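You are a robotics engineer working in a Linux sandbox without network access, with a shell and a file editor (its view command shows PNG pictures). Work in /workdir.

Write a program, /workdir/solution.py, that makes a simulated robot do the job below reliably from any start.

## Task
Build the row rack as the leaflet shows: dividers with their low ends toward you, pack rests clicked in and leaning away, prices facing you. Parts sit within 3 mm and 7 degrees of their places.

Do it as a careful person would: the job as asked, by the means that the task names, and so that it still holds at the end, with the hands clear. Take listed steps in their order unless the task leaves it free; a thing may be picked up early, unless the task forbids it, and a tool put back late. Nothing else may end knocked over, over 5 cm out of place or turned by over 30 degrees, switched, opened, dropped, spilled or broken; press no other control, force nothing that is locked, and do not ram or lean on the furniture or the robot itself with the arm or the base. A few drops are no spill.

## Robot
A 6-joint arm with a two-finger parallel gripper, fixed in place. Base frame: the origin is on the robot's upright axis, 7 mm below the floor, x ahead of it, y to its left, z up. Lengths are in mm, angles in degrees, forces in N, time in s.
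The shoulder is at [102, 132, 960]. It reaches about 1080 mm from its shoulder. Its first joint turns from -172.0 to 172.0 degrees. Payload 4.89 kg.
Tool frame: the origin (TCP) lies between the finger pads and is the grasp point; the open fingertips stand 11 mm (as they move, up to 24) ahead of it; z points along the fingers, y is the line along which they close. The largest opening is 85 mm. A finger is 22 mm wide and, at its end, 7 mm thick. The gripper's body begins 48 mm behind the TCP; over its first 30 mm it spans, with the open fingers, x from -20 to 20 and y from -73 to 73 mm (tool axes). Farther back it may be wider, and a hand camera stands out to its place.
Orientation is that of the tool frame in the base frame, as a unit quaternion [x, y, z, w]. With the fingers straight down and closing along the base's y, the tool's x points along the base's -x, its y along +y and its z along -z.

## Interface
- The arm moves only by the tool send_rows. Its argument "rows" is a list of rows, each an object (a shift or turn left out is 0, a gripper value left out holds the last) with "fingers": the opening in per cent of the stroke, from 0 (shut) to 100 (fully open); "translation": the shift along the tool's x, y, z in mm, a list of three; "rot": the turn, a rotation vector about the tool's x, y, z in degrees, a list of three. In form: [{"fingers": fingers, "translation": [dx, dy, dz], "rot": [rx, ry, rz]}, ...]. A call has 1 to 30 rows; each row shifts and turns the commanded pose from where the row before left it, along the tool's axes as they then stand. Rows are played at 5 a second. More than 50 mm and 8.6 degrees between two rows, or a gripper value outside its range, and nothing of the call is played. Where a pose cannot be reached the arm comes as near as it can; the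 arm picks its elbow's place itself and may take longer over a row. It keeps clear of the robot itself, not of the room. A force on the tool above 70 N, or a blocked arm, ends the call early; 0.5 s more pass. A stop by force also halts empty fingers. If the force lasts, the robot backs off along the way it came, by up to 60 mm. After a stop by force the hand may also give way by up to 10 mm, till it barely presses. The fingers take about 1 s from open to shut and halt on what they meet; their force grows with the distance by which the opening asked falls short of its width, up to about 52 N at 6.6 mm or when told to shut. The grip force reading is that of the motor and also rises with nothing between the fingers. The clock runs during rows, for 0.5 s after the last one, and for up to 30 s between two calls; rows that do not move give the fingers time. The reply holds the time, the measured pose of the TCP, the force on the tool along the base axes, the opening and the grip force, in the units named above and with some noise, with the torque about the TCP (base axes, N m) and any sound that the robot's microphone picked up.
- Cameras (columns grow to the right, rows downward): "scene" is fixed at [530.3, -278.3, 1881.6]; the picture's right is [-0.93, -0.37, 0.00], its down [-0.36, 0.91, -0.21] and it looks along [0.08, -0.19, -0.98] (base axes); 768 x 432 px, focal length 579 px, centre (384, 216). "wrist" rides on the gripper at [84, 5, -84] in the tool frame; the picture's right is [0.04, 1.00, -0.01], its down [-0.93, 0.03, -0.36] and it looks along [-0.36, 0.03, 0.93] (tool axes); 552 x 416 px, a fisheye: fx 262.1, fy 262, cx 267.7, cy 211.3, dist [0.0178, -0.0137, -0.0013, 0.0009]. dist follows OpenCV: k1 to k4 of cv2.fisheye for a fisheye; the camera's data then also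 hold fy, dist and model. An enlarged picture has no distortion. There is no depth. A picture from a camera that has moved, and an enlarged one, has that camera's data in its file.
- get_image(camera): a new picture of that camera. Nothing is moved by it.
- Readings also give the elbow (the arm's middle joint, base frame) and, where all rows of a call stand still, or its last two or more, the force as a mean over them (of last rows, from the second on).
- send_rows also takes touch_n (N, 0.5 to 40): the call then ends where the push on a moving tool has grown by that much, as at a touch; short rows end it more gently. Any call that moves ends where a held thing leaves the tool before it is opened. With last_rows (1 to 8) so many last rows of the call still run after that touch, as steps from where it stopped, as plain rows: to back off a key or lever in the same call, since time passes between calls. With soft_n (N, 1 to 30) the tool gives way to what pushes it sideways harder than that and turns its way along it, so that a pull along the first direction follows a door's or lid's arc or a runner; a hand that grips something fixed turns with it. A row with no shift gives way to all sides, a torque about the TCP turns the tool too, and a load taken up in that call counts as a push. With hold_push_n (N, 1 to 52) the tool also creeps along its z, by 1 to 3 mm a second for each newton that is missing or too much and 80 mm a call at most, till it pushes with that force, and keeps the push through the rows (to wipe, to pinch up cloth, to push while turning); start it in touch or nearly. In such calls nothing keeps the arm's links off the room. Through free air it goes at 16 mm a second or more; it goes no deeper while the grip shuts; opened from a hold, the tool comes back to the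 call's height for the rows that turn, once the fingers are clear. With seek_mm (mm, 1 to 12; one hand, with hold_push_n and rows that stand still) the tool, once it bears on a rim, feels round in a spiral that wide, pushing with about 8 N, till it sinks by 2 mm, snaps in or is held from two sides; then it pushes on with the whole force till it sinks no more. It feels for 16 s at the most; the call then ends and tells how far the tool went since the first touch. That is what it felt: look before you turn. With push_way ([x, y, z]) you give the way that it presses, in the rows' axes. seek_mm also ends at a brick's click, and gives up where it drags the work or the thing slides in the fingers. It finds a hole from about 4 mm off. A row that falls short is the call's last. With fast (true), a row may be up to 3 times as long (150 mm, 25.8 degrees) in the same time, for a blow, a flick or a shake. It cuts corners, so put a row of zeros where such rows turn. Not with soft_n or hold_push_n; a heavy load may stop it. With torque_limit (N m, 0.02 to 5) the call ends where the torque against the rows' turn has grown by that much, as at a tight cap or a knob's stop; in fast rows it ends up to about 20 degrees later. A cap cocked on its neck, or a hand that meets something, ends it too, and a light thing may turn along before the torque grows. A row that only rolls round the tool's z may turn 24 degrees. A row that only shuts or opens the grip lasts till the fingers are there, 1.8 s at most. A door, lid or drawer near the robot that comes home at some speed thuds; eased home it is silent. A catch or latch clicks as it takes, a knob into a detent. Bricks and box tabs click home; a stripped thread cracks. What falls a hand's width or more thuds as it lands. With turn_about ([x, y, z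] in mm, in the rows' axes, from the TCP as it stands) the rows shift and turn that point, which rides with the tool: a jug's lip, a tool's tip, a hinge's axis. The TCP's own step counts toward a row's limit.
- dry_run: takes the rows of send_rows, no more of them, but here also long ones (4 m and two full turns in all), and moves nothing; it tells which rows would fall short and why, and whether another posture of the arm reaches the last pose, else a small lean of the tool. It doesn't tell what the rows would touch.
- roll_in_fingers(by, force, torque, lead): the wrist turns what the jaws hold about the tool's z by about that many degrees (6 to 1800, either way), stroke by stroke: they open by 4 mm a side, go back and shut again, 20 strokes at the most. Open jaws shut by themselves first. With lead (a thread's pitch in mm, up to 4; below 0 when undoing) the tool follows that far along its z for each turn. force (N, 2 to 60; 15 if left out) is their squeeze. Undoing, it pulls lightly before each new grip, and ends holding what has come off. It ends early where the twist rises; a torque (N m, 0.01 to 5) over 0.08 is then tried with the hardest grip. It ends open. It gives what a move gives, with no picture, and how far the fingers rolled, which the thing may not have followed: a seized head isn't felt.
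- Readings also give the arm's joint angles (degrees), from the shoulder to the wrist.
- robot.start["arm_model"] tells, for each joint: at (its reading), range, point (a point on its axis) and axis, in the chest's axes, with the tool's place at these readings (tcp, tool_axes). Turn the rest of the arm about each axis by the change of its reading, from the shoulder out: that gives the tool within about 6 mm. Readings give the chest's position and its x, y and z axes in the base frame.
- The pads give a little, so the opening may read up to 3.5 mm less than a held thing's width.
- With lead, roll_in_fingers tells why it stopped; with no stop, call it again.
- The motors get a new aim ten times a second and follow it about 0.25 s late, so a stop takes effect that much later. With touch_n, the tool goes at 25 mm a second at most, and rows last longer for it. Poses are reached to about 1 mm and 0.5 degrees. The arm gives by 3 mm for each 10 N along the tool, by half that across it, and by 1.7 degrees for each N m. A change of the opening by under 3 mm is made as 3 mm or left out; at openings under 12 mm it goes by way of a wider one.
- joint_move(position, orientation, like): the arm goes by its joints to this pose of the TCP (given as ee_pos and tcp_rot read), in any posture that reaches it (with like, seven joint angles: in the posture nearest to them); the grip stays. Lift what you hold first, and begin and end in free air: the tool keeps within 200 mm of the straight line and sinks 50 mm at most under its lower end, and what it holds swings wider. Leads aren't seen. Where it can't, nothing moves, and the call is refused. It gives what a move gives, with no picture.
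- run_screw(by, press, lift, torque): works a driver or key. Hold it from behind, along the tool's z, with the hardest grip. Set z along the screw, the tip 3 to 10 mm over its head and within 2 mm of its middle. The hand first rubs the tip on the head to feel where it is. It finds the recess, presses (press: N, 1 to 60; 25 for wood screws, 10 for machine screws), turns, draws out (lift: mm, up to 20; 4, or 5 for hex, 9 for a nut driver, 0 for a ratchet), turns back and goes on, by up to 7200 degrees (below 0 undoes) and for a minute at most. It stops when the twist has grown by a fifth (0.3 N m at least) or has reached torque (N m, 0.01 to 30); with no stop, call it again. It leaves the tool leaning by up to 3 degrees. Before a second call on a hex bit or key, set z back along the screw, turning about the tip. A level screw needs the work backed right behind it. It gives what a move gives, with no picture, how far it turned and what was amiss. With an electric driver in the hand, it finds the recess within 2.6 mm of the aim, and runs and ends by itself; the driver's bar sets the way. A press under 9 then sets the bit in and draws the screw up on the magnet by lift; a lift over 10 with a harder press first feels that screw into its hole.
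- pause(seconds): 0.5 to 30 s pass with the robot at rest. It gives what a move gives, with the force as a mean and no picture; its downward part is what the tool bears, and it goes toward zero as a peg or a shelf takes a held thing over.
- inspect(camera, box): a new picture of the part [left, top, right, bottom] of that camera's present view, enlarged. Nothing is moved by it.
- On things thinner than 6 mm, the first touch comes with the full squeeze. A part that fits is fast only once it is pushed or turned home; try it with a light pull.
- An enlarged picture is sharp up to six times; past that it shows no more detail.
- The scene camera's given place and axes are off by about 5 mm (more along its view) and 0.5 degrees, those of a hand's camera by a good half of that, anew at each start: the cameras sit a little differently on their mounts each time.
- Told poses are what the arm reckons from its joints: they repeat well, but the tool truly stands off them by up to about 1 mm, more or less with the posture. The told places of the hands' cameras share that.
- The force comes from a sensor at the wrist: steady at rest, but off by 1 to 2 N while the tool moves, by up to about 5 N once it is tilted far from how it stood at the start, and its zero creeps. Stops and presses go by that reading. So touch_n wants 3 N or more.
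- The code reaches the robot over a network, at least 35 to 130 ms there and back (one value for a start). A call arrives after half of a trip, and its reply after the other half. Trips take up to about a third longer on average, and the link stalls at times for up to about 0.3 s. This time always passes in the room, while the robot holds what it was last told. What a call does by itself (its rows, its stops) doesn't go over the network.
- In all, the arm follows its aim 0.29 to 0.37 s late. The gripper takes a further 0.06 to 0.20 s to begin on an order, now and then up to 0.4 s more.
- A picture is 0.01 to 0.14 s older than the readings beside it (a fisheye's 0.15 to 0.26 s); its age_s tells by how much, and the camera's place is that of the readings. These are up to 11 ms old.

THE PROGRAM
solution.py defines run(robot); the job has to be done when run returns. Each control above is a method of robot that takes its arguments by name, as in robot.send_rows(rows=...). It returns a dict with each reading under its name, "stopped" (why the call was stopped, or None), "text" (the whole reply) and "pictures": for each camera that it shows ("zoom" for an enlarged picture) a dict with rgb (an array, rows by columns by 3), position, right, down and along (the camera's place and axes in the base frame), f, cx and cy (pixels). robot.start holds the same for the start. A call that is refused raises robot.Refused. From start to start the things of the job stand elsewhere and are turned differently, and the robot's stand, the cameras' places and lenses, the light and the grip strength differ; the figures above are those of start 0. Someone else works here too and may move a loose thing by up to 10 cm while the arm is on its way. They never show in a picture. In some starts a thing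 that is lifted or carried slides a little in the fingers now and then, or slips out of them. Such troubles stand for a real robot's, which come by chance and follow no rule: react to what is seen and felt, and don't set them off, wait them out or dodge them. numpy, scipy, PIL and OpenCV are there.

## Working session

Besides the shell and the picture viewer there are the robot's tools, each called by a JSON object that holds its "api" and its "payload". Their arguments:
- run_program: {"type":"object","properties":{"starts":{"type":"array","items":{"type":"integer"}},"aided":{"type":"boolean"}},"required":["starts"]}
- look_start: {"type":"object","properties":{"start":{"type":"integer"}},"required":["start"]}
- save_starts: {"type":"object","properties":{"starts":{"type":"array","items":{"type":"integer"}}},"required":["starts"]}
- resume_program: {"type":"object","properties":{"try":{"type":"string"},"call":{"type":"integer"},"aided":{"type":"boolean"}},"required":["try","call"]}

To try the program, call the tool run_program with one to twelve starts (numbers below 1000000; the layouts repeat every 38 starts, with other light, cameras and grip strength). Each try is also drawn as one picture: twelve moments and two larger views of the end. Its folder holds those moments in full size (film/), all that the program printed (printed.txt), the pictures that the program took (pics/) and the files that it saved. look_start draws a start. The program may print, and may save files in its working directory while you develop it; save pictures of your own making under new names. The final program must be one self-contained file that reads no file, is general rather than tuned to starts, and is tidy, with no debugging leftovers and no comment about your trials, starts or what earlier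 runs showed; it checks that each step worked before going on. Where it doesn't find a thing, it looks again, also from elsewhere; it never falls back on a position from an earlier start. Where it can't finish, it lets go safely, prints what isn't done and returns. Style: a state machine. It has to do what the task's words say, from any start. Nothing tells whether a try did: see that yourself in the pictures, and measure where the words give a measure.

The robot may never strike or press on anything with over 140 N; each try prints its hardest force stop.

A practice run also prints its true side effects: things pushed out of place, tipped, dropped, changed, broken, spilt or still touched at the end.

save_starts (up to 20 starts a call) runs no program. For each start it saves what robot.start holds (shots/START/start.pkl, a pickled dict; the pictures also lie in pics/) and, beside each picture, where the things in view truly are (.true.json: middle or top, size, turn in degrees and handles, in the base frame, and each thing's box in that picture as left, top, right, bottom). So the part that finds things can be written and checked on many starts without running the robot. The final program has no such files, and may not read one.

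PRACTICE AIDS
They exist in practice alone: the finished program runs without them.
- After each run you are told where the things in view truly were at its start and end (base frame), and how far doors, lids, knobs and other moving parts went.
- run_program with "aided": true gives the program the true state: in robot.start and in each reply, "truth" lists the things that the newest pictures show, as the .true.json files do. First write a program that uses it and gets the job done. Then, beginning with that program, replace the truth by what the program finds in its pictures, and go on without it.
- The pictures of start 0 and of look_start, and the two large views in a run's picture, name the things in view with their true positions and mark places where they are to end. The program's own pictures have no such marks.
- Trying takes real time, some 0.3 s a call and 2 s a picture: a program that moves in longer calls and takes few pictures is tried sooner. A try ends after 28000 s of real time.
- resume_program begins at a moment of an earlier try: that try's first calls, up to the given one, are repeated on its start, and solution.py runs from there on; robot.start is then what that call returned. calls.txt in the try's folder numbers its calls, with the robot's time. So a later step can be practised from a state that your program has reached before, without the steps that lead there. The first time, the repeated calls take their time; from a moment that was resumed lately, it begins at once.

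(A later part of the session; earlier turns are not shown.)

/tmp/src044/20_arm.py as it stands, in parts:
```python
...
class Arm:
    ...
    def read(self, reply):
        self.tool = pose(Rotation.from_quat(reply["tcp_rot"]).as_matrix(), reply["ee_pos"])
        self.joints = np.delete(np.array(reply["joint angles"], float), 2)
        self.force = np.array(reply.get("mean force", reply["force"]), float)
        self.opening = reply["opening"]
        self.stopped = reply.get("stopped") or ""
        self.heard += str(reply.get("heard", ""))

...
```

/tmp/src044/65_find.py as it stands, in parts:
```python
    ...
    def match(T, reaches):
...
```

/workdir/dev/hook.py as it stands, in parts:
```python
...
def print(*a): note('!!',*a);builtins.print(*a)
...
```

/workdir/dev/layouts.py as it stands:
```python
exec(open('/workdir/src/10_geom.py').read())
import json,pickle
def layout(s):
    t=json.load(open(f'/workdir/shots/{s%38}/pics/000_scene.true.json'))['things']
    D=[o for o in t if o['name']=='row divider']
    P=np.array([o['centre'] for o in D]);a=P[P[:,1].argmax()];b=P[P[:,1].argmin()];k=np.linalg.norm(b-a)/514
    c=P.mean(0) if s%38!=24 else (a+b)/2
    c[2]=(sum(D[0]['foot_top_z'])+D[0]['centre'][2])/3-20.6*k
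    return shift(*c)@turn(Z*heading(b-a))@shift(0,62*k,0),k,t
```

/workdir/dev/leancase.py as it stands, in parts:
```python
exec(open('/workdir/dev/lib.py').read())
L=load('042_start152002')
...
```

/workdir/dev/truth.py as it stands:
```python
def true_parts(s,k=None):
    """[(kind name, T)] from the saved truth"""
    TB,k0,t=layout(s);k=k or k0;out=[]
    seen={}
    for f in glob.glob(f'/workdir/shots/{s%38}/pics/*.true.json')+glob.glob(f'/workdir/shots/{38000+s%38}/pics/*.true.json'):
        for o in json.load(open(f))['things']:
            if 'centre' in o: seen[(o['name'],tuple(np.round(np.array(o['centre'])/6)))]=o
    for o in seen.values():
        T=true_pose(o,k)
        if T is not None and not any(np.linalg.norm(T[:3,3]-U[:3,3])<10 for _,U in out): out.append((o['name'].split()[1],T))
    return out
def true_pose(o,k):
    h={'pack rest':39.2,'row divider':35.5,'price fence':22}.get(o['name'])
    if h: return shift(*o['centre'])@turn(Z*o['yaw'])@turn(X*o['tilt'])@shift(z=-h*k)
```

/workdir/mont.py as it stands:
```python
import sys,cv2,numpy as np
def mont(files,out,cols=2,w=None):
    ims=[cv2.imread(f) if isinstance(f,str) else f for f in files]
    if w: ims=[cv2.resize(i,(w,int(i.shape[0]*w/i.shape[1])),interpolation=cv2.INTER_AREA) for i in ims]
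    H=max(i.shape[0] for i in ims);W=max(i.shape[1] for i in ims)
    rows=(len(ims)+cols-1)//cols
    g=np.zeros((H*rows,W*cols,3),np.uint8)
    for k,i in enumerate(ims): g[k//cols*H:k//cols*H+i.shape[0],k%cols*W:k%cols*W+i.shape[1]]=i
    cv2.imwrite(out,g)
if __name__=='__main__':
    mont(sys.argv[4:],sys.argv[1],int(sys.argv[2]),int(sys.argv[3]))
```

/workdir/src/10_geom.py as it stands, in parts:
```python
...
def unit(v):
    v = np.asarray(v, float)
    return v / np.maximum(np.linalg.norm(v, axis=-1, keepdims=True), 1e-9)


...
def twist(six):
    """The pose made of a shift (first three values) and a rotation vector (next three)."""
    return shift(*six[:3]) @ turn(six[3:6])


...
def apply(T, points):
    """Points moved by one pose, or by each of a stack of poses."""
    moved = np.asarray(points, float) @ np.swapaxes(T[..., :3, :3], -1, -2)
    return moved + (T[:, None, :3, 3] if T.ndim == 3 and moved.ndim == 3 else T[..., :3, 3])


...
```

```bash
cd /workdir && cat > dev/dragstat.py <<'E'
exec(open('/workdir/dev/lib.py').read())
import re
num=lambda s:np.array([float(x) for x in re.findall(r'-?\d+\.?\d*',s.replace('float64',''))])
for f in sorted(glob.glob('/workdir/runs/0[234]*/trace.txt')):
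    lines=open(f).read().split('\n');last=None;kind=None
    ev=[]
    best=None
    for l in lines:
        m=re.match(r'\s*([\d.]+) ([A-Z]+) (\d*) real',l)
        if m:
            if m[2]=='LOCATE': best=None
            if m[2]=='JUDGE' and best: ev.append(('pose',float(m[1]),m[3],best))
            if m[2]=='DRAG': ev.append(('drag',float(m[1]),m[3],last))
        m=re.match(r'\s*[\d.]+\s+match ([\d.]+) \[.*?\] \[(.*?)\]',l)
        if m and len(num(m[2]))==6:
            if best is None or float(m[1])>=0.68 or float(m[1])>best[0]: best=(float(m[1]),twist(num(m[2])))
        m=re.match(r'\s*[\d.]+\s+drag \((.*)\) ',l)
        if m: last=num(m[1])
    for a,b,c in zip(ev,ev[1:],ev[2:]):
        if b[0]=='drag' and a[0]==c[0]=='pose' and a[2]==b[2]==c[2] and b[3] is not None and len(b[3])>=8:
            k=int(b[2]);kind='rest' if k<3 else 'div' if k<7 else 'fence';mid={'rest':(0,0,39),'div':(0,0,35),'fence':(0,0,22)}[kind]
            T0,T1=a[3][1],c[3][1];d=b[3][4:6]-b[3][1:3];mv=(apply(T1,mid)-apply(T0,mid))[:2]
            ns=[T0[:3,:3]@n for n in ((Y,-Y) if kind!='rest' else (X,-X,unit((0,-.94,.33)),Y))];n=max(ns,key=lambda n:n[2])
            print(f[14:32],int(b[1]),kind,'n',n[:2].round(2),'down %.2f'%(n[:2]@unit(d)),'plan',d.round(),'yaw',b[3][7],'got',mv.round(),'ratio %.2f'%(mv@d/max(d@d,1)))
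E
python dev/dragstat.py | sort -k3,3 -s | sed -E 's/ +/ /g' | cut -c1-130 | awk 'NR<=170'
```

```text
033_start76003/tra 947 div n [0.45 0.01] down -0.45 plan [-15. 0.] yaw 6.0 got [-13. 0.] ratio 0.84
033_start76009/tra 533 div n [ 0. -0.32] down -0.32 plan [ 0. 30.] yaw 18.0 got [6. 6.] ratio 0.21
033_start76009/tra 620 div n [ 0.02 -0.33] down -0.33 plan [ 0. 25.] yaw 18.0 got [3. 1.] ratio 0.04
033_start76009/tra 704 div n [ 0. -0.38] down -0.37 plan [-5. 20.] yaw 6.0 got [226. 179.] ratio 5.77
033_start76009/tra 939 div n [ 0.01 -0.29] down -0.29 plan [ 0. 35.] yaw -6.0 got [-2. 14.] ratio 0.39
033_start76009/tra 1030 div n [ 0. -0.37] down -0.37 plan [ 0. 10.] yaw -54.0 got [-1. 3.] ratio 0.27
033_start76009/tra 1256 div n [-0. -0.] down -0.00 plan [5. 0.] yaw -6.0 got [ 0. -0.] ratio 0.03
033_start76009/tra 1288 div n [ 0.01 -0.07] down -0.07 plan [ 0. 10.] yaw -0.0 got [-0. -0.] ratio -0.00
033_start76009/tra 1321 div n [0. 0.] down 0.00 plan [ 0. 10.] yaw -0.0 got [-1. 10.] ratio 1.00
033_start76009/tra 1381 div n [0.01 0. ] down 0.01 plan [15. 5.] yaw -12.0 got [14. 5.] ratio 0.97
033_start76009/tra 1508 div n [0.01 0.01] down 0.01 plan [35. 0.] yaw -0.0 got [33. 0.] ratio 0.95
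033_start76009/tra 1662 div n [-0.01 0.01] down -0.01 plan [30. 0.] yaw -6.0 got [29. 0.] ratio 0.98
033_start76009/tra 2001 div n [0.02 0.03] down 0.02 plan [15. 0.] yaw -0.0 got [14. 1.] ratio 0.90
033_start76016/tra 877 div n [0.35 0. ] down 0.00 plan [ 0. 20.] yaw -6.0 got [-0. 19.] ratio 0.93
033_start76020/tra 990 div n [ 0.02 -0.26] down -0.20 plan [-20. 20.] yaw 30.0 got [-10. 15.] ratio 0.61
033_start76020/tra 1090 div n [-0. -0.34] down -0.15 plan [-10. 5.] yaw 36.0 got [0. 1.] ratio 0.04
033_start76020/tra 1197 div n [-0. -0.35] down 0.34 plan [ -5. -15.] yaw 6.0 got [ 0. -14.] ratio 0.86
033_start76020/tra 1228 div n [ 0. -0.28] down -0.00 plan [-5. 0.] yaw 6.0 got [-0. 0.] ratio 0.04
033_start76020/tra 1251 div n [ 0. -0.28] down -0.00 plan [-5. 0.] yaw 6.0 got [-0. 0.] ratio 0.01
033_start76020/tra 1276 div n [-0. -0.29] down 0.00 plan [-5. 0.] yaw 6.0 got [0. 0.] ratio -0.00
033_start76020/tra 1299 div n [-0. -0.28] down 0.00 plan [-5. 0.] yaw 6.0 got [0. 0.] ratio -0.01
033_start76020/tra 1323 div n [ 0. -0.28] down -0.00 plan [-5. 0.] yaw 6.0 got [-0. 0.] ratio 0.01
033_start76020/tra 1346 div n [-0. -0.28] down 0.00 plan [-5. 0.] yaw 6.0 got [-0. -0.] ratio 0.07
033_start76020/tra 1369 div n [-0. -0.29] down 0.00 plan [-5. 0.] yaw 6.0 got [0. 0.] ratio -0.02
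033_start76020/tra 1392 div n [-0. -0.29] down 0.00 plan [-5. 0.] yaw 6.0 got [ 0. -0.] ratio -0.02
033_start76020/tra 1417 div n [ 0. -0.29] down -0.00 plan [-5. 0.] yaw 6.0 got [ 0. -0.] ratio -0.05
033_start76020/tra 1441 div n [ 0. -0.28] down -0.00 plan [-5. 0.] yaw 6.0 got [-0. 0.] ratio 0.04
033_start76020/tra 1464 div n [ 0. -0.29] down -0.00 plan [-5. 0.] yaw 6.0 got [-0. 0.] ratio 0.06
033_start76020/tra 1487 div n [-0. -0.29] down -0.29 plan [ 0. 15.] yaw 36.0 got [-22. 271.] ratio 18.09
033_start76028/tra 660 div n [ 0.46 -0. ] down -0.46 plan [-10. 0.] yaw 6.0 got [-9. 0.] ratio 0.86
033_start76036/tra 1086 div n [-0.01 -0.25] down -0.19 plan [10. 10.] yaw 6.0 got [10. 2.] ratio 0.60
037_start76020/tra 1004 div n [ 0.22 -0.01] down -0.22 plan [-5. -0.] yaw 6.0 got [-5. 1.] ratio 1.13
037_start76020/tra 1047 div n [0. 0.05] down -0.01 plan [ 2. -0.] yaw 36.0 got [ 0. -0.] ratio 0.12
037_start76020/tra 1154 div n [-0.01 0.05] down -0.02 plan [ 2. -0.] yaw 36.0 got [0. 0.] ratio 0.01
037_start76020/tra 1267 div n [-0.01 0.05] down 0.03 plan [1. 1.] yaw 30.0 got [ 3. -3.] ratio -0.31
037_start76020/tra 1308 div n [-0.01 0.01] down 0.01 plan [ 1. 11.] yaw 24.0 got [1. 9.] ratio 0.82
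037_start76020/tra 1917 div n [-0.01 0. ] down 0.01 plan [-30. -10.] yaw -0.0 got [-29. -9.] ratio 0.96
037_start76023/tra 1219 div n [ 0.44 -0.01] down -0.44 plan [-5. 0.] yaw -6.0 got [-0. 0.] ratio 0.03
037_start76023/tra 1255 div n [ 0.44 -0.01] down -0.44 plan [-5. 0.] yaw -6.0 got [0. 1.] ratio -0.07
037_start76023/tra 1286 div n [ 0.44 -0.02] down -0.44 plan [-5. 0.] yaw -12.0 got [-0. 1.] ratio 0.03
037_start76023/tra 1316 div n [ 0.43 -0.01] down -0.43 plan [-5. 0.] yaw -6.0 got [-0. 1.] ratio 0.08
037_start76023/tra 1347 div n [ 0.43 -0.01] down -0.43 plan [-10. 0.] yaw -6.0 got [-7. 1.] ratio 0.71
037_start76023/tra 1379 div n [-0.01 0. ] down 0.00 plan [-5. 30.] yaw 0.0 got [-4. 30.] ratio 1.00
037_start76037/tra 820 div n [-0.03 -0. ] down -0.03 plan [15. 5.] yaw 18.0 got [3. 7.] ratio 0.34
037_start76037/tra 858 div n [-0.34 -0. ] down -0.33 plan [20. 5.] yaw -0.0 got [18. 6.] ratio 0.90
037_start76037/tra 886 div n [-0.02 -0.01] down -0.01 plan [ 0. 15.] yaw -0.0 got [-0. 14.] ratio 0.96
038_start114009/tr 1919 div n [-0. 0.92] down -0.91 plan [ -5. -35.] yaw 54.0 got [-24. 134.] ratio -3.65
038_start114009/tr 2062 div n [-0. 1.] down -0.70 plan [-25. -25.] yaw -18.0 got [ -58. -431.] ratio 9.77
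038_start114009/tr 2199 div n [-0.92 -0.2 ] down -0.06 plan [ 10. -35.] yaw -54.0 got [-19. 324.] ratio -8.70
038_start114009/tr 2707 div n [ 0.32 -0.03] down -0.13 plan [-5. 15.] yaw -0.0 got [-3. 14.] ratio 0.90
040_start114028/tr 866 div n [ 0.44 -0.01] down -0.44 plan [-15. 0.] yaw 6.0 got [-14. -0.] ratio 0.92
043_start152028/tr 769 div n [ 0.44 -0. ] down -0.44 plan [-15. 0.] yaw 6.0 got [-13. -0.] ratio 0.89
044_start152000/tr 745 div n [-0.02 0. ] down 0.02 plan [-20. 0.] yaw 0.0 got [-19. 2.] ratio 0.93
044_start152014/tr 1449 div n [ 0. -0.03] down 0.03 plan [ 0. -10.] yaw -0.0 got [ 0. -9.] ratio 0.87
044_start152014/tr 1716 div n [ 0.01 -0.3 ] down 0.00 plan [0. 0.] yaw -6.0 got [-0. 0.] ratio 0.00
044_start152014/tr 2496 div n [-0.08 -0.16] down -0.08 plan [5. 0.] yaw 0.0 got [165. -39.] ratio 32.97
044_start152014/tr 4297 div n [0.02 0.26] down 0.02 plan [10. 0.] yaw -0.0 got [140. 17.] ratio 14.02
044_start152014/tr 4550 div n [-0.03 -0. ] down 0.03 plan [-5. 0.] yaw 0.0 got [76. 15.] ratio -15.21
044_start152014/tr 5266 div n [-0.12 -0.2 ] down 0.00 plan [0. 0.] yaw -12.0 got [ 1. -1.] ratio 0.00
044_start152014/tr 5298 div n [-0.12 -0.2 ] down 0.20 plan [ 0. -20.] yaw 0.0 got [ -0. -19.] ratio 0.96
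044_start152014/tr 5340 div n [-0.1 -0.15] down 0.15 plan [ 0. -20.] yaw 0.0 got [ 0. -19.] ratio 0.97
044_start152014/tr 5379 div n [-0.06 -0.11] down 0.06 plan [-20. 0.] yaw 0.0 got [-15. -1.] ratio 0.75
044_start152014/tr 8935 div n [0.06 0.25] down -0.22 plan [-5. -5.] yaw -24.0 got [-2. -1.] ratio 0.38
044_start152014/tr 8978 div n [0.06 0.25] down -0.19 plan [-15. -10.] yaw -66.0 got [-2. -7.] ratio 0.33
044_start152014/tr 9085 div n [0. 0.2] down -0.00 plan [-15. 0.] yaw -54.0 got [-1. -3.] ratio 0.09
044_start152014/tr 9198 div n [-0. 0.2] down -0.20 plan [ 0. -30.] yaw -0.0 got [ 0. -16.] ratio 0.54
044_start152028/tr 768 div n [ 0.47 -0. ] down -0.33 plan [-5. 5.] yaw 6.0 got [-0. 3.] ratio 0.31
044_start152028/tr 797 div n [ 0.46 -0.01] down -0.46 plan [-20. 0.] yaw 6.0 got [-18. 0.] ratio 0.92
044_start152028/tr 1159 div n [-0.01 -0.01] down 0.01 plan [-10. 0.] yaw -0.0 got [-10. 1.] ratio 1.04
044_start152028/tr 2272 div n [0.26 0.15] down -0.26 plan [-25. 0.] yaw 0.0 got [-22. 3.] ratio 0.89
044_start152028/tr 2303 div n [0.25 0.01] down -0.25 plan [-20. 0.] yaw 0.0 got [-16. 0.] ratio 0.78
044_start152028/tr 2363 div n [0.28 0. ] down -0.28 plan [-15. 0.] yaw 0.0 got [-14. 1.] ratio 0.90
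044_start152028/tr 3224 div n [ 0.02 -0.11] down 0.11 plan [ 0. -10.] yaw -0.0 got [ -0. -10.] ratio 0.97
044_start152028/tr 3254 div n [ 0.02 -0.11] down 0.11 plan [ 0. -20.] yaw -0.0 got [ -0. -20.] ratio 1.01
044_start152028/tr 3281 div n [ 0.02 -0.11] down -0.02 plan [-20. 0.] yaw -0.0 got [-19. 0.] ratio 0.96
044_start152028/tr 3366 div n [ 0.02 -0.07] down -0.02 plan [-5. 0.] yaw -0.0 got [-5. 1.] ratio 0.91
044_start152028/tr 3400 div n [-0.01 -0.04] down 0.01 plan [-25. 0.] yaw -0.0 got [-24. 0.] ratio 0.97
044_start152028/tr 4440 div n [0.06 0.09] down 0.06 plan [10. 0.] yaw 0.0 got [26. -8.] ratio 2.59
044_start152028/tr 4940 div n [0.32 0.65] down 0.58 plan [10. 5.] yaw -6.0 got [ 89. -66.] ratio 4.51
044_start152028/tr 5090 div n [-0.08 -0.05] down 0.08 plan [-5. 0.] yaw 0.0 got [150. 26.] ratio -29.96
047_start152028/tr 803 div n [ 0.46 -0. ] down -0.32 plan [-5. 5.] yaw 6.0 got [0. 4.] ratio 0.38
047_start152028/tr 830 div n [ 0.46 -0.02] down -0.46 plan [-20. 0.] yaw 6.0 got [-18. 1.] ratio 0.92
033_start76000/tra 935 fence n [0.32 0.5 ] down 0.14 plan [15. -5.] yaw -0.0 got [14. 3.] ratio 0.78
033_start76000/tra 972 fence n [0.02 0.25] down -0.25 plan [ 0. -35.] yaw -0.0 got [ -1. -10.] ratio 0.28
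033_start76000/tra 1069 fence n [0.03 0.29] down -0.29 plan [ 0. -20.] yaw -0.0 got [ 0. -1.] ratio 0.06
033_start76000/tra 1100 fence n [0.02 0.28] down -0.28 plan [ 0. -20.] yaw -0.0 got [ 0. -3.] ratio 0.17
033_start76000/tra 1133 fence n [0.02 0.3 ] down -0.30 plan [ 0. -20.] yaw -0.0 got [ -0. -17.] ratio 0.87
033_start76000/tra 1344 fence n [ 0. -0.03] down -0.00 plan [70. 5.] yaw -18.0 got [67. 6.] ratio 0.95
033_start76000/tra 1382 fence n [ 0. -0.03] down 0.00 plan [5. 0.] yaw -18.0 got [ 2. -0.] ratio 0.50
033_start76000/tra 1414 fence n [ 0. -0.02] down -0.00 plan [-290. 0.] yaw -12.0 got [-259. 2.] ratio 0.89
033_start76000/tra 1563 fence n [ 0.01 -0.02] down 0.01 plan [260. -5.] yaw -0.0 got [242. -4.] ratio 0.93
033_start76000/tra 1616 fence n [ 0.01 -0.01] down 0.01 plan [20. 0.] yaw -0.0 got [19. 0.] ratio 0.93
033_start76000/tra 1715 fence n [-0. 0.02] down 0.00 plan [-290. 0.] yaw -0.0 got [-273. 6.] ratio 0.94
033_start76000/tra 1777 fence n [-0.01 -0.02] down 0.01 plan [-20. -5.] yaw -0.0 got [-19. -4.] ratio 0.95
033_start76000/tra 1884 fence n [ 0.01 -0.02] down -0.02 plan [0. 5.] yaw -6.0 got [-0. 4.] ratio 0.74
033_start76000/tra 1919 fence n [-0.01 -0.01] down -0.01 plan [0. 5.] yaw -0.0 got [0. 5.] ratio 0.94
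033_start76000/tra 2217 fence n [ 0.01 -0.02] down 0.02 plan [ 0. -5.] yaw -6.0 got [-1. -4.] ratio 0.71
033_start76000/tra 2257 fence n [-0.01 -0.02] down 0.00 plan [0. 0.] yaw -6.0 got [-0. 0.] ratio 0.00
033_start76000/tra 2337 fence n [ 0.01 -0.02] down 0.00 plan [0. 0.] yaw -6.0 got [-0. 0.] ratio 0.00
033_start76000/tra 2417 fence n [ 0.01 -0.02] down 0.00 plan [0. 0.] yaw -6.0 got [-0. 0.] ratio 0.00
033_start76007/tra 972 fence n [-0.06 -0.02] down 0.06 plan [-5. 0.] yaw -6.0 got [-4. -0.] ratio 0.76
033_start76007/tra 2082 fence n [-0.01 0.01] down 0.01 plan [ 0. 15.] yaw 6.0 got [ 1. 14.] ratio 0.91
033_start76007/tra 2350 fence n [-0. 0.05] down -0.05 plan [ 0. -5.] yaw 0.0 got [ 1. -3.] ratio 0.68
033_start76016/tra 1416 fence n [ 0. -0.27] down 0.27 plan [ 0. -20.] yaw 0.0 got [-0. -1.] ratio 0.03
033_start76016/tra 1458 fence n [-0.01 -0.25] down 0.25 plan [ 0. -20.] yaw 0.0 got [-0. -0.] ratio 0.01
033_start76016/tra 1494 fence n [-0.01 -0.25] down 0.25 plan [ 0. -20.] yaw 0.0 got [ 0. -0.] ratio 0.01
033_start76016/tra 1530 fence n [-0. -0.25] down 0.25 plan [ 0. -20.] yaw 0.0 got [0. 0.] ratio -0.01
033_start76016/tra 1567 fence n [-0.01 -0.25] down 0.25 plan [ 0. -20.] yaw 0.0 got [ 0. -0.] ratio 0.01
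033_start76016/tra 1603 fence n [-0.01 -0.24] down 0.24 plan [ 0. -20.] yaw 0.0 got [-0. -0.] ratio 0.01
033_start76016/tra 1639 fence n [-0.01 -0.24] down 0.24 plan [ 0. -20.] yaw 0.0 got [0. 1.] ratio -0.03
033_start76016/tra 1675 fence n [-0. -0.21] down 0.21 plan [ 0. -20.] yaw 0.0 got [-0. -1.] ratio 0.06
033_start76016/tra 1710 fence n [-0.01 -0.25] down 0.25 plan [ 0. -20.] yaw 0.0 got [ 0. -0.] ratio 0.01
033_start76016/tra 1747 fence n [-0.01 -0.24] down 0.24 plan [ 0. -20.] yaw 0.0 got [-0. -0.] ratio 0.02
033_start76016/tra 1781 fence n [-0.01 -0.24] down 0.24 plan [ 0. -20.] yaw 0.0 got [0. 0.] ratio -0.00
033_start76016/tra 1816 fence n [-0.01 -0.23] down 0.23 plan [ 0. -20.] yaw 0.0 got [-0. -0.] ratio 0.02
033_start76016/tra 1853 fence n [-0. -0.24] down 0.24 plan [ 0. -25.] yaw -24.0 got [ 0. -1.] ratio 0.05
033_start76016/tra 1945 fence n [-0. -0.26] down 0.26 plan [ 0. -20.] yaw 0.0 got [-0. -0.] ratio 0.01
033_start76016/tra 1978 fence n [-0.01 -0.24] down 0.24 plan [ 0. -15.] yaw 6.0 got [0. 1.] ratio -0.03
033_start76016/tra 2017 fence n [-0. -0.2] down 0.20 plan [ 0. -20.] yaw 0.0 got [-0. -1.] ratio 0.03
033_start76016/tra 2053 fence n [-0. -0.23] down 0.23 plan [ 0. -15.] yaw 0.0 got [0. 0.] ratio -0.02
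033_start76016/tra 2090 fence n [-0. -0.2] down 0.20 plan [ -0. -15.] yaw 6.0 got [-0. -1.] ratio 0.04
033_start76016/tra 2130 fence n [-0.01 -0.24] down 0.24 plan [ 0. -15.] yaw 0.0 got [0. 0.] ratio -0.03
033_start76016/tra 2167 fence n [-0. -0.19] down 0.19 plan [ 0. -15.] yaw 6.0 got [ 0. -0.] ratio 0.02
033_start76016/tra 2208 fence n [-0. -0.19] down 0.19 plan [ 0. -15.] yaw 0.0 got [-0. 0.] ratio -0.01
033_start76016/tra 2244 fence n [-0. -0.19] down 0.19 plan [ 0. -15.] yaw 0.0 got [ 0. -0.] ratio 0.01
033_start76016/tra 2280 fence n [-0. -0.19] down 0.19 plan [ -0. -15.] yaw 0.0 got [-0. -0.] ratio 0.01
033_start76016/tra 2316 fence n [-0. -0.19] down 0.19 plan [ 0. -15.] yaw 0.0 got [ 0. -0.] ratio 0.01
033_start76016/tra 2351 fence n [-0. -0.19] down 0.19 plan [ 0. -15.] yaw 0.0 got [ 0. -0.] ratio 0.01
033_start76016/tra 2386 fence n [-0. -0.19] down 0.19 plan [ 0. -15.] yaw 0.0 got [-0. -0.] ratio 0.01
033_start76016/tra 2550 fence n [-0.01 -0.02] down -0.01 plan [35. 5.] yaw 0.0 got [34. 6.] ratio 0.97
033_start76016/tra 2652 fence n [-0.01 0.06] down 0.01 plan [-290. 0.] yaw 0.0 got [-281. 5.] ratio 0.97
033_start76016/tra 2712 fence n [-0.01 -0.01] down -0.01 plan [280. -5.] yaw 0.0 got [270. -6.] ratio 0.97
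033_start76016/tra 2791 fence n [-0.01 -0.03] down 0.01 plan [-280. 0.] yaw 0.0 got [-274. 7.] ratio 0.98
033_start76016/tra 2849 fence n [-0.01 -0.01] down 0.02 plan [-5. -5.] yaw 6.0 got [-5. -4.] ratio 0.90
033_start76016/tra 2880 fence n [-0. -0.01] down 0.00 plan [0. 0.] yaw 6.0 got [1. 1.] ratio 0.00
033_start76016/tra 2912 fence n [-0. -0.02] down 0.02 plan [ 0. -5.] yaw 0.0 got [-0. -3.] ratio 0.56
033_start76016/tra 3058 fence n [ 0.01 -0.02] down 0.01 plan [290. 0.] yaw 0.0 got [280. -1.] ratio 0.97
033_start76016/tra 3125 fence n [-0. 0.05] down -0.00 plan [10. 0.] yaw 0.0 got [8. 1.] ratio 0.84
033_start76016/tra 3287 fence n [-0.01 0.02] down 0.01 plan [-290. 0.] yaw 0.0 got [-280. 5.] ratio 0.97
033_start76016/tra 3351 fence n [-0.01 -0.02] down 0.02 plan [-10. -5.] yaw 0.0 got [-9. -4.] ratio 0.86
033_start76016/tra 3567 fence n [ 0.01 -0.03] down 0.01 plan [290. 0.] yaw 0.0 got [277. -1.] ratio 0.96
033_start76016/tra 3630 fence n [-0.01 0.04] down -0.01 plan [10. 0.] yaw 0.0 got [ 9. -1.] ratio 0.91
033_start76016/tra 3662 fence n [-0.01 -0.01] down -0.01 plan [5. 5.] yaw 0.0 got [4. 6.] ratio 1.00
033_start76027/tra 1823 fence n [ 0. -0.03] down 0.03 plan [ 0. -25.] yaw 0.0 got [ 0. -21.] ratio 0.85
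033_start76027/tra 2332 fence n [ 0. -0.32] down 0.32 plan [ 0. -25.] yaw 0.0 got [-0. -4.] ratio 0.18
033_start76027/tra 2371 fence n [-0. -0.3] down 0.30 plan [ 0. -25.] yaw 24.0 got [-0. -4.] ratio 0.17
033_start76027/tra 2410 fence n [ 0. -0.26] down 0.26 plan [ 0. -15.] yaw 0.0 got [0. 1.] ratio -0.05
033_start76027/tra 2447 fence n [-0.01 -0.21] down 0.21 plan [ 0. -15.] yaw 0.0 got [-0. -0.] ratio 0.00
033_start76027/tra 2487 fence n [-0. -0.19] down 0.19 plan [ 0. -15.] yaw 0.0 got [-0. -1.] ratio 0.05
033_start76027/tra 2526 fence n [-0.02 -0.26] down 0.26 plan [ 0. -15.] yaw 0.0 got [0. 1.] ratio -0.04
033_start76027/tra 2563 fence n [-0.01 -0.19] down 0.19 plan [ 0. -15.] yaw 0.0 got [ 0. -0.] ratio 0.01
033_start76027/tra 2599 fence n [-0. -0.19] down 0.19 plan [ 0. -15.] yaw 0.0 got [ 0. -0.] ratio 0.01
033_start76027/tra 2635 fence n [-0. -0.19] down 0.19 plan [ 0. -15.] yaw 0.0 got [ 0. -0.] ratio 0.01
033_start76027/tra 2673 fence n [-0.01 -0.2 ] down 0.20 plan [ 0. -15.] yaw 0.0 got [ 0. -1.] ratio 0.04
033_start76027/tra 2709 fence n [-0. -0.24] down 0.24 plan [ 0. -20.] yaw 24.0 got [-2. -3.] ratio 0.17
033_start76027/tra 2747 fence n [ 0. -0.25] down 0.25 plan [ 0. -10.] yaw 0.0 got [ 0. -2.] ratio 0.24
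033_start76027/tra 2785 fence n [-0. 0.01] down -0.01 plan [ 0. -20.] yaw 0.0 got [ 0. -19.] ratio 0.95
033_start76036/tra 1675 fence n [0. 0.04] down 0.00 plan [-65. 5.] yaw -12.0 got [-62. 6.] ratio 0.96
037_start76007/tra 1364 fence n [-0. 0.02] down 0.02 plan [ 5. 15.] yaw -18.0 got [ 3. 12.] ratio 0.78
037_start76007/tra 1523 fence n [0.01 0.03] down 0.03 plan [ 0. 20.] yaw 6.0 got [ 0. 19.] ratio 0.93
037_start76023/tra 1615 fence n [-0. -0.26] down 0.26 plan [ 0. -30.] yaw -0.0 got [-1. -8.] ratio 0.28
037_start76023/tra 1663 fence n [ 0.01 -0.29] down 0.29 plan [ 0. -20.] yaw -0.0 got [-0. -1.] ratio 0.03
037_start76023/tra 1702 fence n [ 0. -0.28] down 0.28 plan [ 0. -20.] yaw -0.0 got [-0. -1.] ratio 0.03
037_start76023/tra 1741 fence n [ 0. -0.28] down 0.28 plan [ 0. -20.] yaw -0.0 got [ 0. -1.] ratio 0.05
037_start76023/tra 1783 fence n [ 0.01 -0.28] down 0.28 plan [ 0. -15.] yaw -0.0 got [-0. -1.] ratio 0.05
037_start76023/tra 1825 fence n [ 0.01 -0.27] down 0.27 plan [ 0. -15.] yaw -0.0 got [ 0. -1.] ratio 0.06
037_start76023/tra 1864 fence n [ 0.01 -0.26] down 0.26 plan [ 0. -15.] yaw -0.0 got [ 0. -1.] ratio 0.07
037_start76023/tra 1898 fence n [ 0. -0.27] down 0.27 plan [ 0. -15.] yaw -0.0 got [ 0. -1.] ratio 0.04
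037_start76023/tra 1935 fence n [ 0.01 -0.26] down 0.26 plan [ 0. -15.] yaw -0.0 got [-0. -1.] ratio 0.05
037_start76023/tra 1972 fence n [ 0.01 -0.26] down 0.26 plan [ 0. -10.] yaw -0.0 got [-0. 0.] ratio -0.04
```

```bash
cd /workdir && python dev/dragstat.py | sort -k3,3 -s | sed -E 's/ +/ /g; s/_start//; s/\/tra?//' | cut -c1-130 | awk 'NR>170' | awk '!/037760/ || / rest /' | head -70
```

```text
038114007 1509 fence n [-0.01 0.02] down 0.02 plan [ 0. 25.] yaw 6.0 got [ 0. 21.] ratio 0.84
039114000 961 fence n [ 0.01 -0.22] down 0.22 plan [ 0. -10.] yaw -0.0 got [ -1. -11.] ratio 1.08
039114000 993 fence n [ 0.01 -0.02] down 0.02 plan [ 0. -25.] yaw -0.0 got [ -0. -23.] ratio 0.92
039114015 1245 fence n [-0.01 -0.01] down 0.01 plan [-40. -5.] yaw -0.0 got [-39. -3.] ratio 0.98
039114015 1286 fence n [ 0.01 -0.02] down 0.00 plan [0. 0.] yaw 6.0 got [0. 1.] ratio 0.00
039114015 1325 fence n [ 0. -0.01] down 0.00 plan [295. -5.] yaw -0.0 got [284. 1.] ratio 0.96
039114015 1391 fence n [0. 0.04] down -0.02 plan [10. -5.] yaw -0.0 got [ 6. -5.] ratio 0.69
039114015 1460 fence n [-0. -0.1] down -0.07 plan [5. 5.] yaw 6.0 got [5. 5.] ratio 0.98
040114031 2602 fence n [-0.27 0.29] down -0.29 plan [ 0. -10.] yaw -6.0 got [-0. -5.] ratio 0.50
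040114031 2640 fence n [-0.31 0.01] down 0.13 plan [-10. -20.] yaw -6.0 got [-0. -3.] ratio 0.15
040114031 2682 fence n [-0.32 0.01] down -0.01 plan [ 0. -35.] yaw -6.0 got [ -0. -27.] ratio 0.78
040114031 2722 fence n [-0.31 -0.02] down 0.07 plan [ -5. -30.] yaw -0.0 got [ -0. -21.] ratio 0.67
042152001 1084 fence n [-0.07 0.01] down 0.01 plan [0. 5.] yaw -0.0 got [ -0. -27.] ratio -5.39
042152001 1200 fence n [-0.01 -0.01] down 0.01 plan [-5. 0.] yaw -0.0 got [-1. 27.] ratio 0.11
042152001 1403 fence n [0.08 0.01] down -0.08 plan [-25. 0.] yaw -0.0 got [ 1. -28.] ratio -0.06
042152001 1891 fence n [-0.1 -0. ] down -0.09 plan [15. -5.] yaw -0.0 got [ 1. -3.] ratio 0.09
044152014 5532 fence n [ 0. -0.21] down 0.21 plan [ 5. -20.] yaw 0.0 got [ 0. -0.] ratio 0.01
044152014 5577 fence n [ 0. -0.27] down 0.22 plan [ 10. -15.] yaw 0.0 got [2. 0.] ratio 0.07
044152014 5631 fence n [ 0.01 -0.28] down 0.22 plan [ 15. -20.] yaw 0.0 got [ 4. -1.] ratio 0.14
044152014 5683 fence n [ 0.01 -0.22] down 0.13 plan [ 30. -20.] yaw 0.0 got [11. 16.] ratio 0.01
044152014 5805 fence n [0. 0.02] down -0.02 plan [ 5. -45.] yaw 0.0 got [-7. -4.] ratio 0.08
044152014 5927 fence n [-0. -0.22] down 0.22 plan [ 5. -45.] yaw 30.0 got [-5. -4.] ratio 0.07
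044152014 6046 fence n [-0.01 -0.27] down 0.13 plan [-60. -30.] yaw 0.0 got [-18. -5.] ratio 0.28
044152014 6171 fence n [-0.01 -0.26] down 0.15 plan [-30. -20.] yaw -36.0 got [-15. -7.] ratio 0.47
044152014 6295 fence n [ 0.01 -0.23] down 0.21 plan [ 10. -20.] yaw 12.0 got [ 5. -2.] ratio 0.20
044152014 6350 fence n [ 0.01 -0.15] down 0.11 plan [-30. -35.] yaw 12.0 got [ -9. -24.] ratio 0.52
044152023 1321 fence n [-0. 0.] down -0.00 plan [210. 5.] yaw -12.0 got [205. 10.] ratio 0.98
044152023 1376 fence n [ 0.01 -0.02] down 0.02 plan [ 5. -5.] yaw -6.0 got [ 4. -4.] ratio 0.73
047152023 1195 fence n [-0.01 0.25] down 0.00 plan [0. 0.] yaw 12.0 got [74. 21.] ratio 0.00
03376000 344 rest n [ 0. -0.] down -0.00 plan [-35. 5.] yaw 6.0 got [-33. 1.] ratio 0.94
03376027 534 rest n [-0.37 -0.45] down 0.00 plan [0. 0.] yaw 12.0 got [-5. 1.] ratio 0.00
03776003 184 rest n [-0.04 0.34] down -0.18 plan [10. -5.] yaw 0.0 got [10. -5.] ratio 1.00
03776009 279 rest n [-0.3 0.16] down -0.34 plan [ 9. -5.] yaw -24.0 got [ 0. -0.] ratio 0.02
03776009 325 rest n [-0.3 0.17] down -0.34 plan [ 9. -5.] yaw -24.0 got [ 0. -0.] ratio 0.03
03776009 371 rest n [-0.3 0.16] down -0.31 plan [ 4. -5.] yaw -24.0 got [ 8. -8.] ratio 1.61
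03776009 421 rest n [-0.28 0.19] down 0.20 plan [-1. -0.] yaw -18.0 got [ 0. -0.] ratio -0.01
03776009 467 rest n [-0.28 0.19] down 0.20 plan [-1. -0.] yaw -18.0 got [ 0. -0.] ratio 0.03
03776009 512 rest n [-0.28 0.19] down 0.20 plan [-1. -0.] yaw -18.0 got [ 0. -0.] ratio 0.04
03776009 557 rest n [-0.28 0.19] down 0.20 plan [-1. -0.] yaw -18.0 got [ 1. -3.] ratio 0.02
03776009 606 rest n [-0.27 0.2 ] down 0.34 plan [-6. 5.] yaw -18.0 got [ 0. -0.] ratio -0.07
03776009 652 rest n [-0.27 0.2 ] down 0.34 plan [-6. 5.] yaw -18.0 got [0. 0.] ratio 0.01
03776009 697 rest n [-0.27 0.2 ] down 0.34 plan [-6. 5.] yaw -18.0 got [-0. -0.] ratio -0.00
03776009 742 rest n [-0.27 0.2 ] down 0.34 plan [-6. 5.] yaw -18.0 got [ 0. -0.] ratio -0.04
03776009 787 rest n [-0.27 0.21] down 0.34 plan [-6. 5.] yaw -18.0 got [-0. -0.] ratio 0.00
03776009 832 rest n [-0.27 0.21] down 0.20 plan [-1. -0.] yaw -30.0 got [0. 0.] ratio -0.08
03776009 878 rest n [-0.27 0.21] down 0.20 plan [-1. -0.] yaw -30.0 got [ 0. -0.] ratio -0.16
03776009 923 rest n [-0.27 0.21] down 0.22 plan [-1. -0.] yaw -30.0 got [-0. 0.] ratio 0.03
03776009 968 rest n [-0.27 0.21] down 0.22 plan [-1. -0.] yaw -30.0 got [-0. -0.] ratio 0.04
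03776009 1013 rest n [-0.27 0.2 ] down 0.34 plan [-6. 5.] yaw -18.0 got [-0. -0.] ratio -0.02
03776009 1059 rest n [-0.27 0.21] down 0.20 plan [-1. -0.] yaw -30.0 got [0. 0.] ratio -0.09
03776009 1104 rest n [-0.27 0.21] down 0.20 plan [-1. -0.] yaw -30.0 got [0. 0.] ratio -0.11
03776009 1149 rest n [-0.27 0.21] down 0.20 plan [-1. -0.] yaw -30.0 got [-0. -0.] ratio 0.35
03776009 1195 rest n [-0.27 0.21] down 0.20 plan [-1. -0.] yaw -30.0 got [0. 0.] ratio -0.07
03776009 1240 rest n [-0.27 0.21] down 0.20 plan [-1. -0.] yaw -30.0 got [0. 0.] ratio -0.18
03776009 1285 rest n [-0.27 0.21] down 0.20 plan [-1. -0.] yaw -30.0 got [-0. 0.] ratio 0.14
03776009 1330 rest n [-0.27 0.21] down 0.22 plan [-1. -0.] yaw -30.0 got [-0. -0.] ratio 0.03
03776009 1376 rest n [-0.27 0.21] down 0.20 plan [-1. -0.] yaw -30.0 got [0. 0.] ratio -0.14
03776009 1421 rest n [-0.27 0.21] down 0.20 plan [-1. -0.] yaw -30.0 got [-0. -0.] ratio 0.09
03776009 1467 rest n [-0.27 0.21] down 0.19 plan [-1. -0.] yaw -30.0 got [-0. 0.] ratio -0.03
03776009 1512 rest n [-0.27 0.2 ] down 0.22 plan [-1. -0.] yaw -30.0 got [ 0. -0.] ratio -0.10
03776009 1557 rest n [-0.27 0.21] down 0.34 plan [-6. 5.] yaw -18.0 got [ 0. -0.] ratio -0.01
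03776020 522 rest n [-0.34 0.04] down 0.04 plan [ 0. 15.] yaw -0.0 got [ 1. 15.] ratio 0.99
03776036 415 rest n [0. 0.14] down -0.14 plan [ 0. -5.] yaw 12.0 got [-0. 0.] ratio -0.02
03776036 471 rest n [-0. 0.14] down -0.10 plan [ 6. -5.] yaw 12.0 got [ 0. -0.] ratio 0.04
03776036 526 rest n [0.01 0.14] down -0.14 plan [ 0. -5.] yaw 12.0 got [-1. 1.] ratio -0.26
03776036 583 rest n [0. 0.14] down -0.09 plan [ 6. -5.] yaw 12.0 got [-0. -1.] ratio 0.00
03776036 640 rest n [0. 0.14] down -0.14 plan [ 0. -5.] yaw 12.0 got [-0. 1.] ratio -0.25
03776036 696 rest n [-0. 0.14] down -0.13 plan [ 5. -10.] yaw 6.0 got [-1. -2.] ratio 0.12
03776036 751 rest n [-0. 0.14] down -0.07 plan [10. -5.] yaw 6.0 got [-1. 1.] ratio -0.08
03776036 806 rest n [0.01 0.14] down -0.14 plan [ 0. -5.] yaw 12.0 got [0. 1.] ratio -0.11
```

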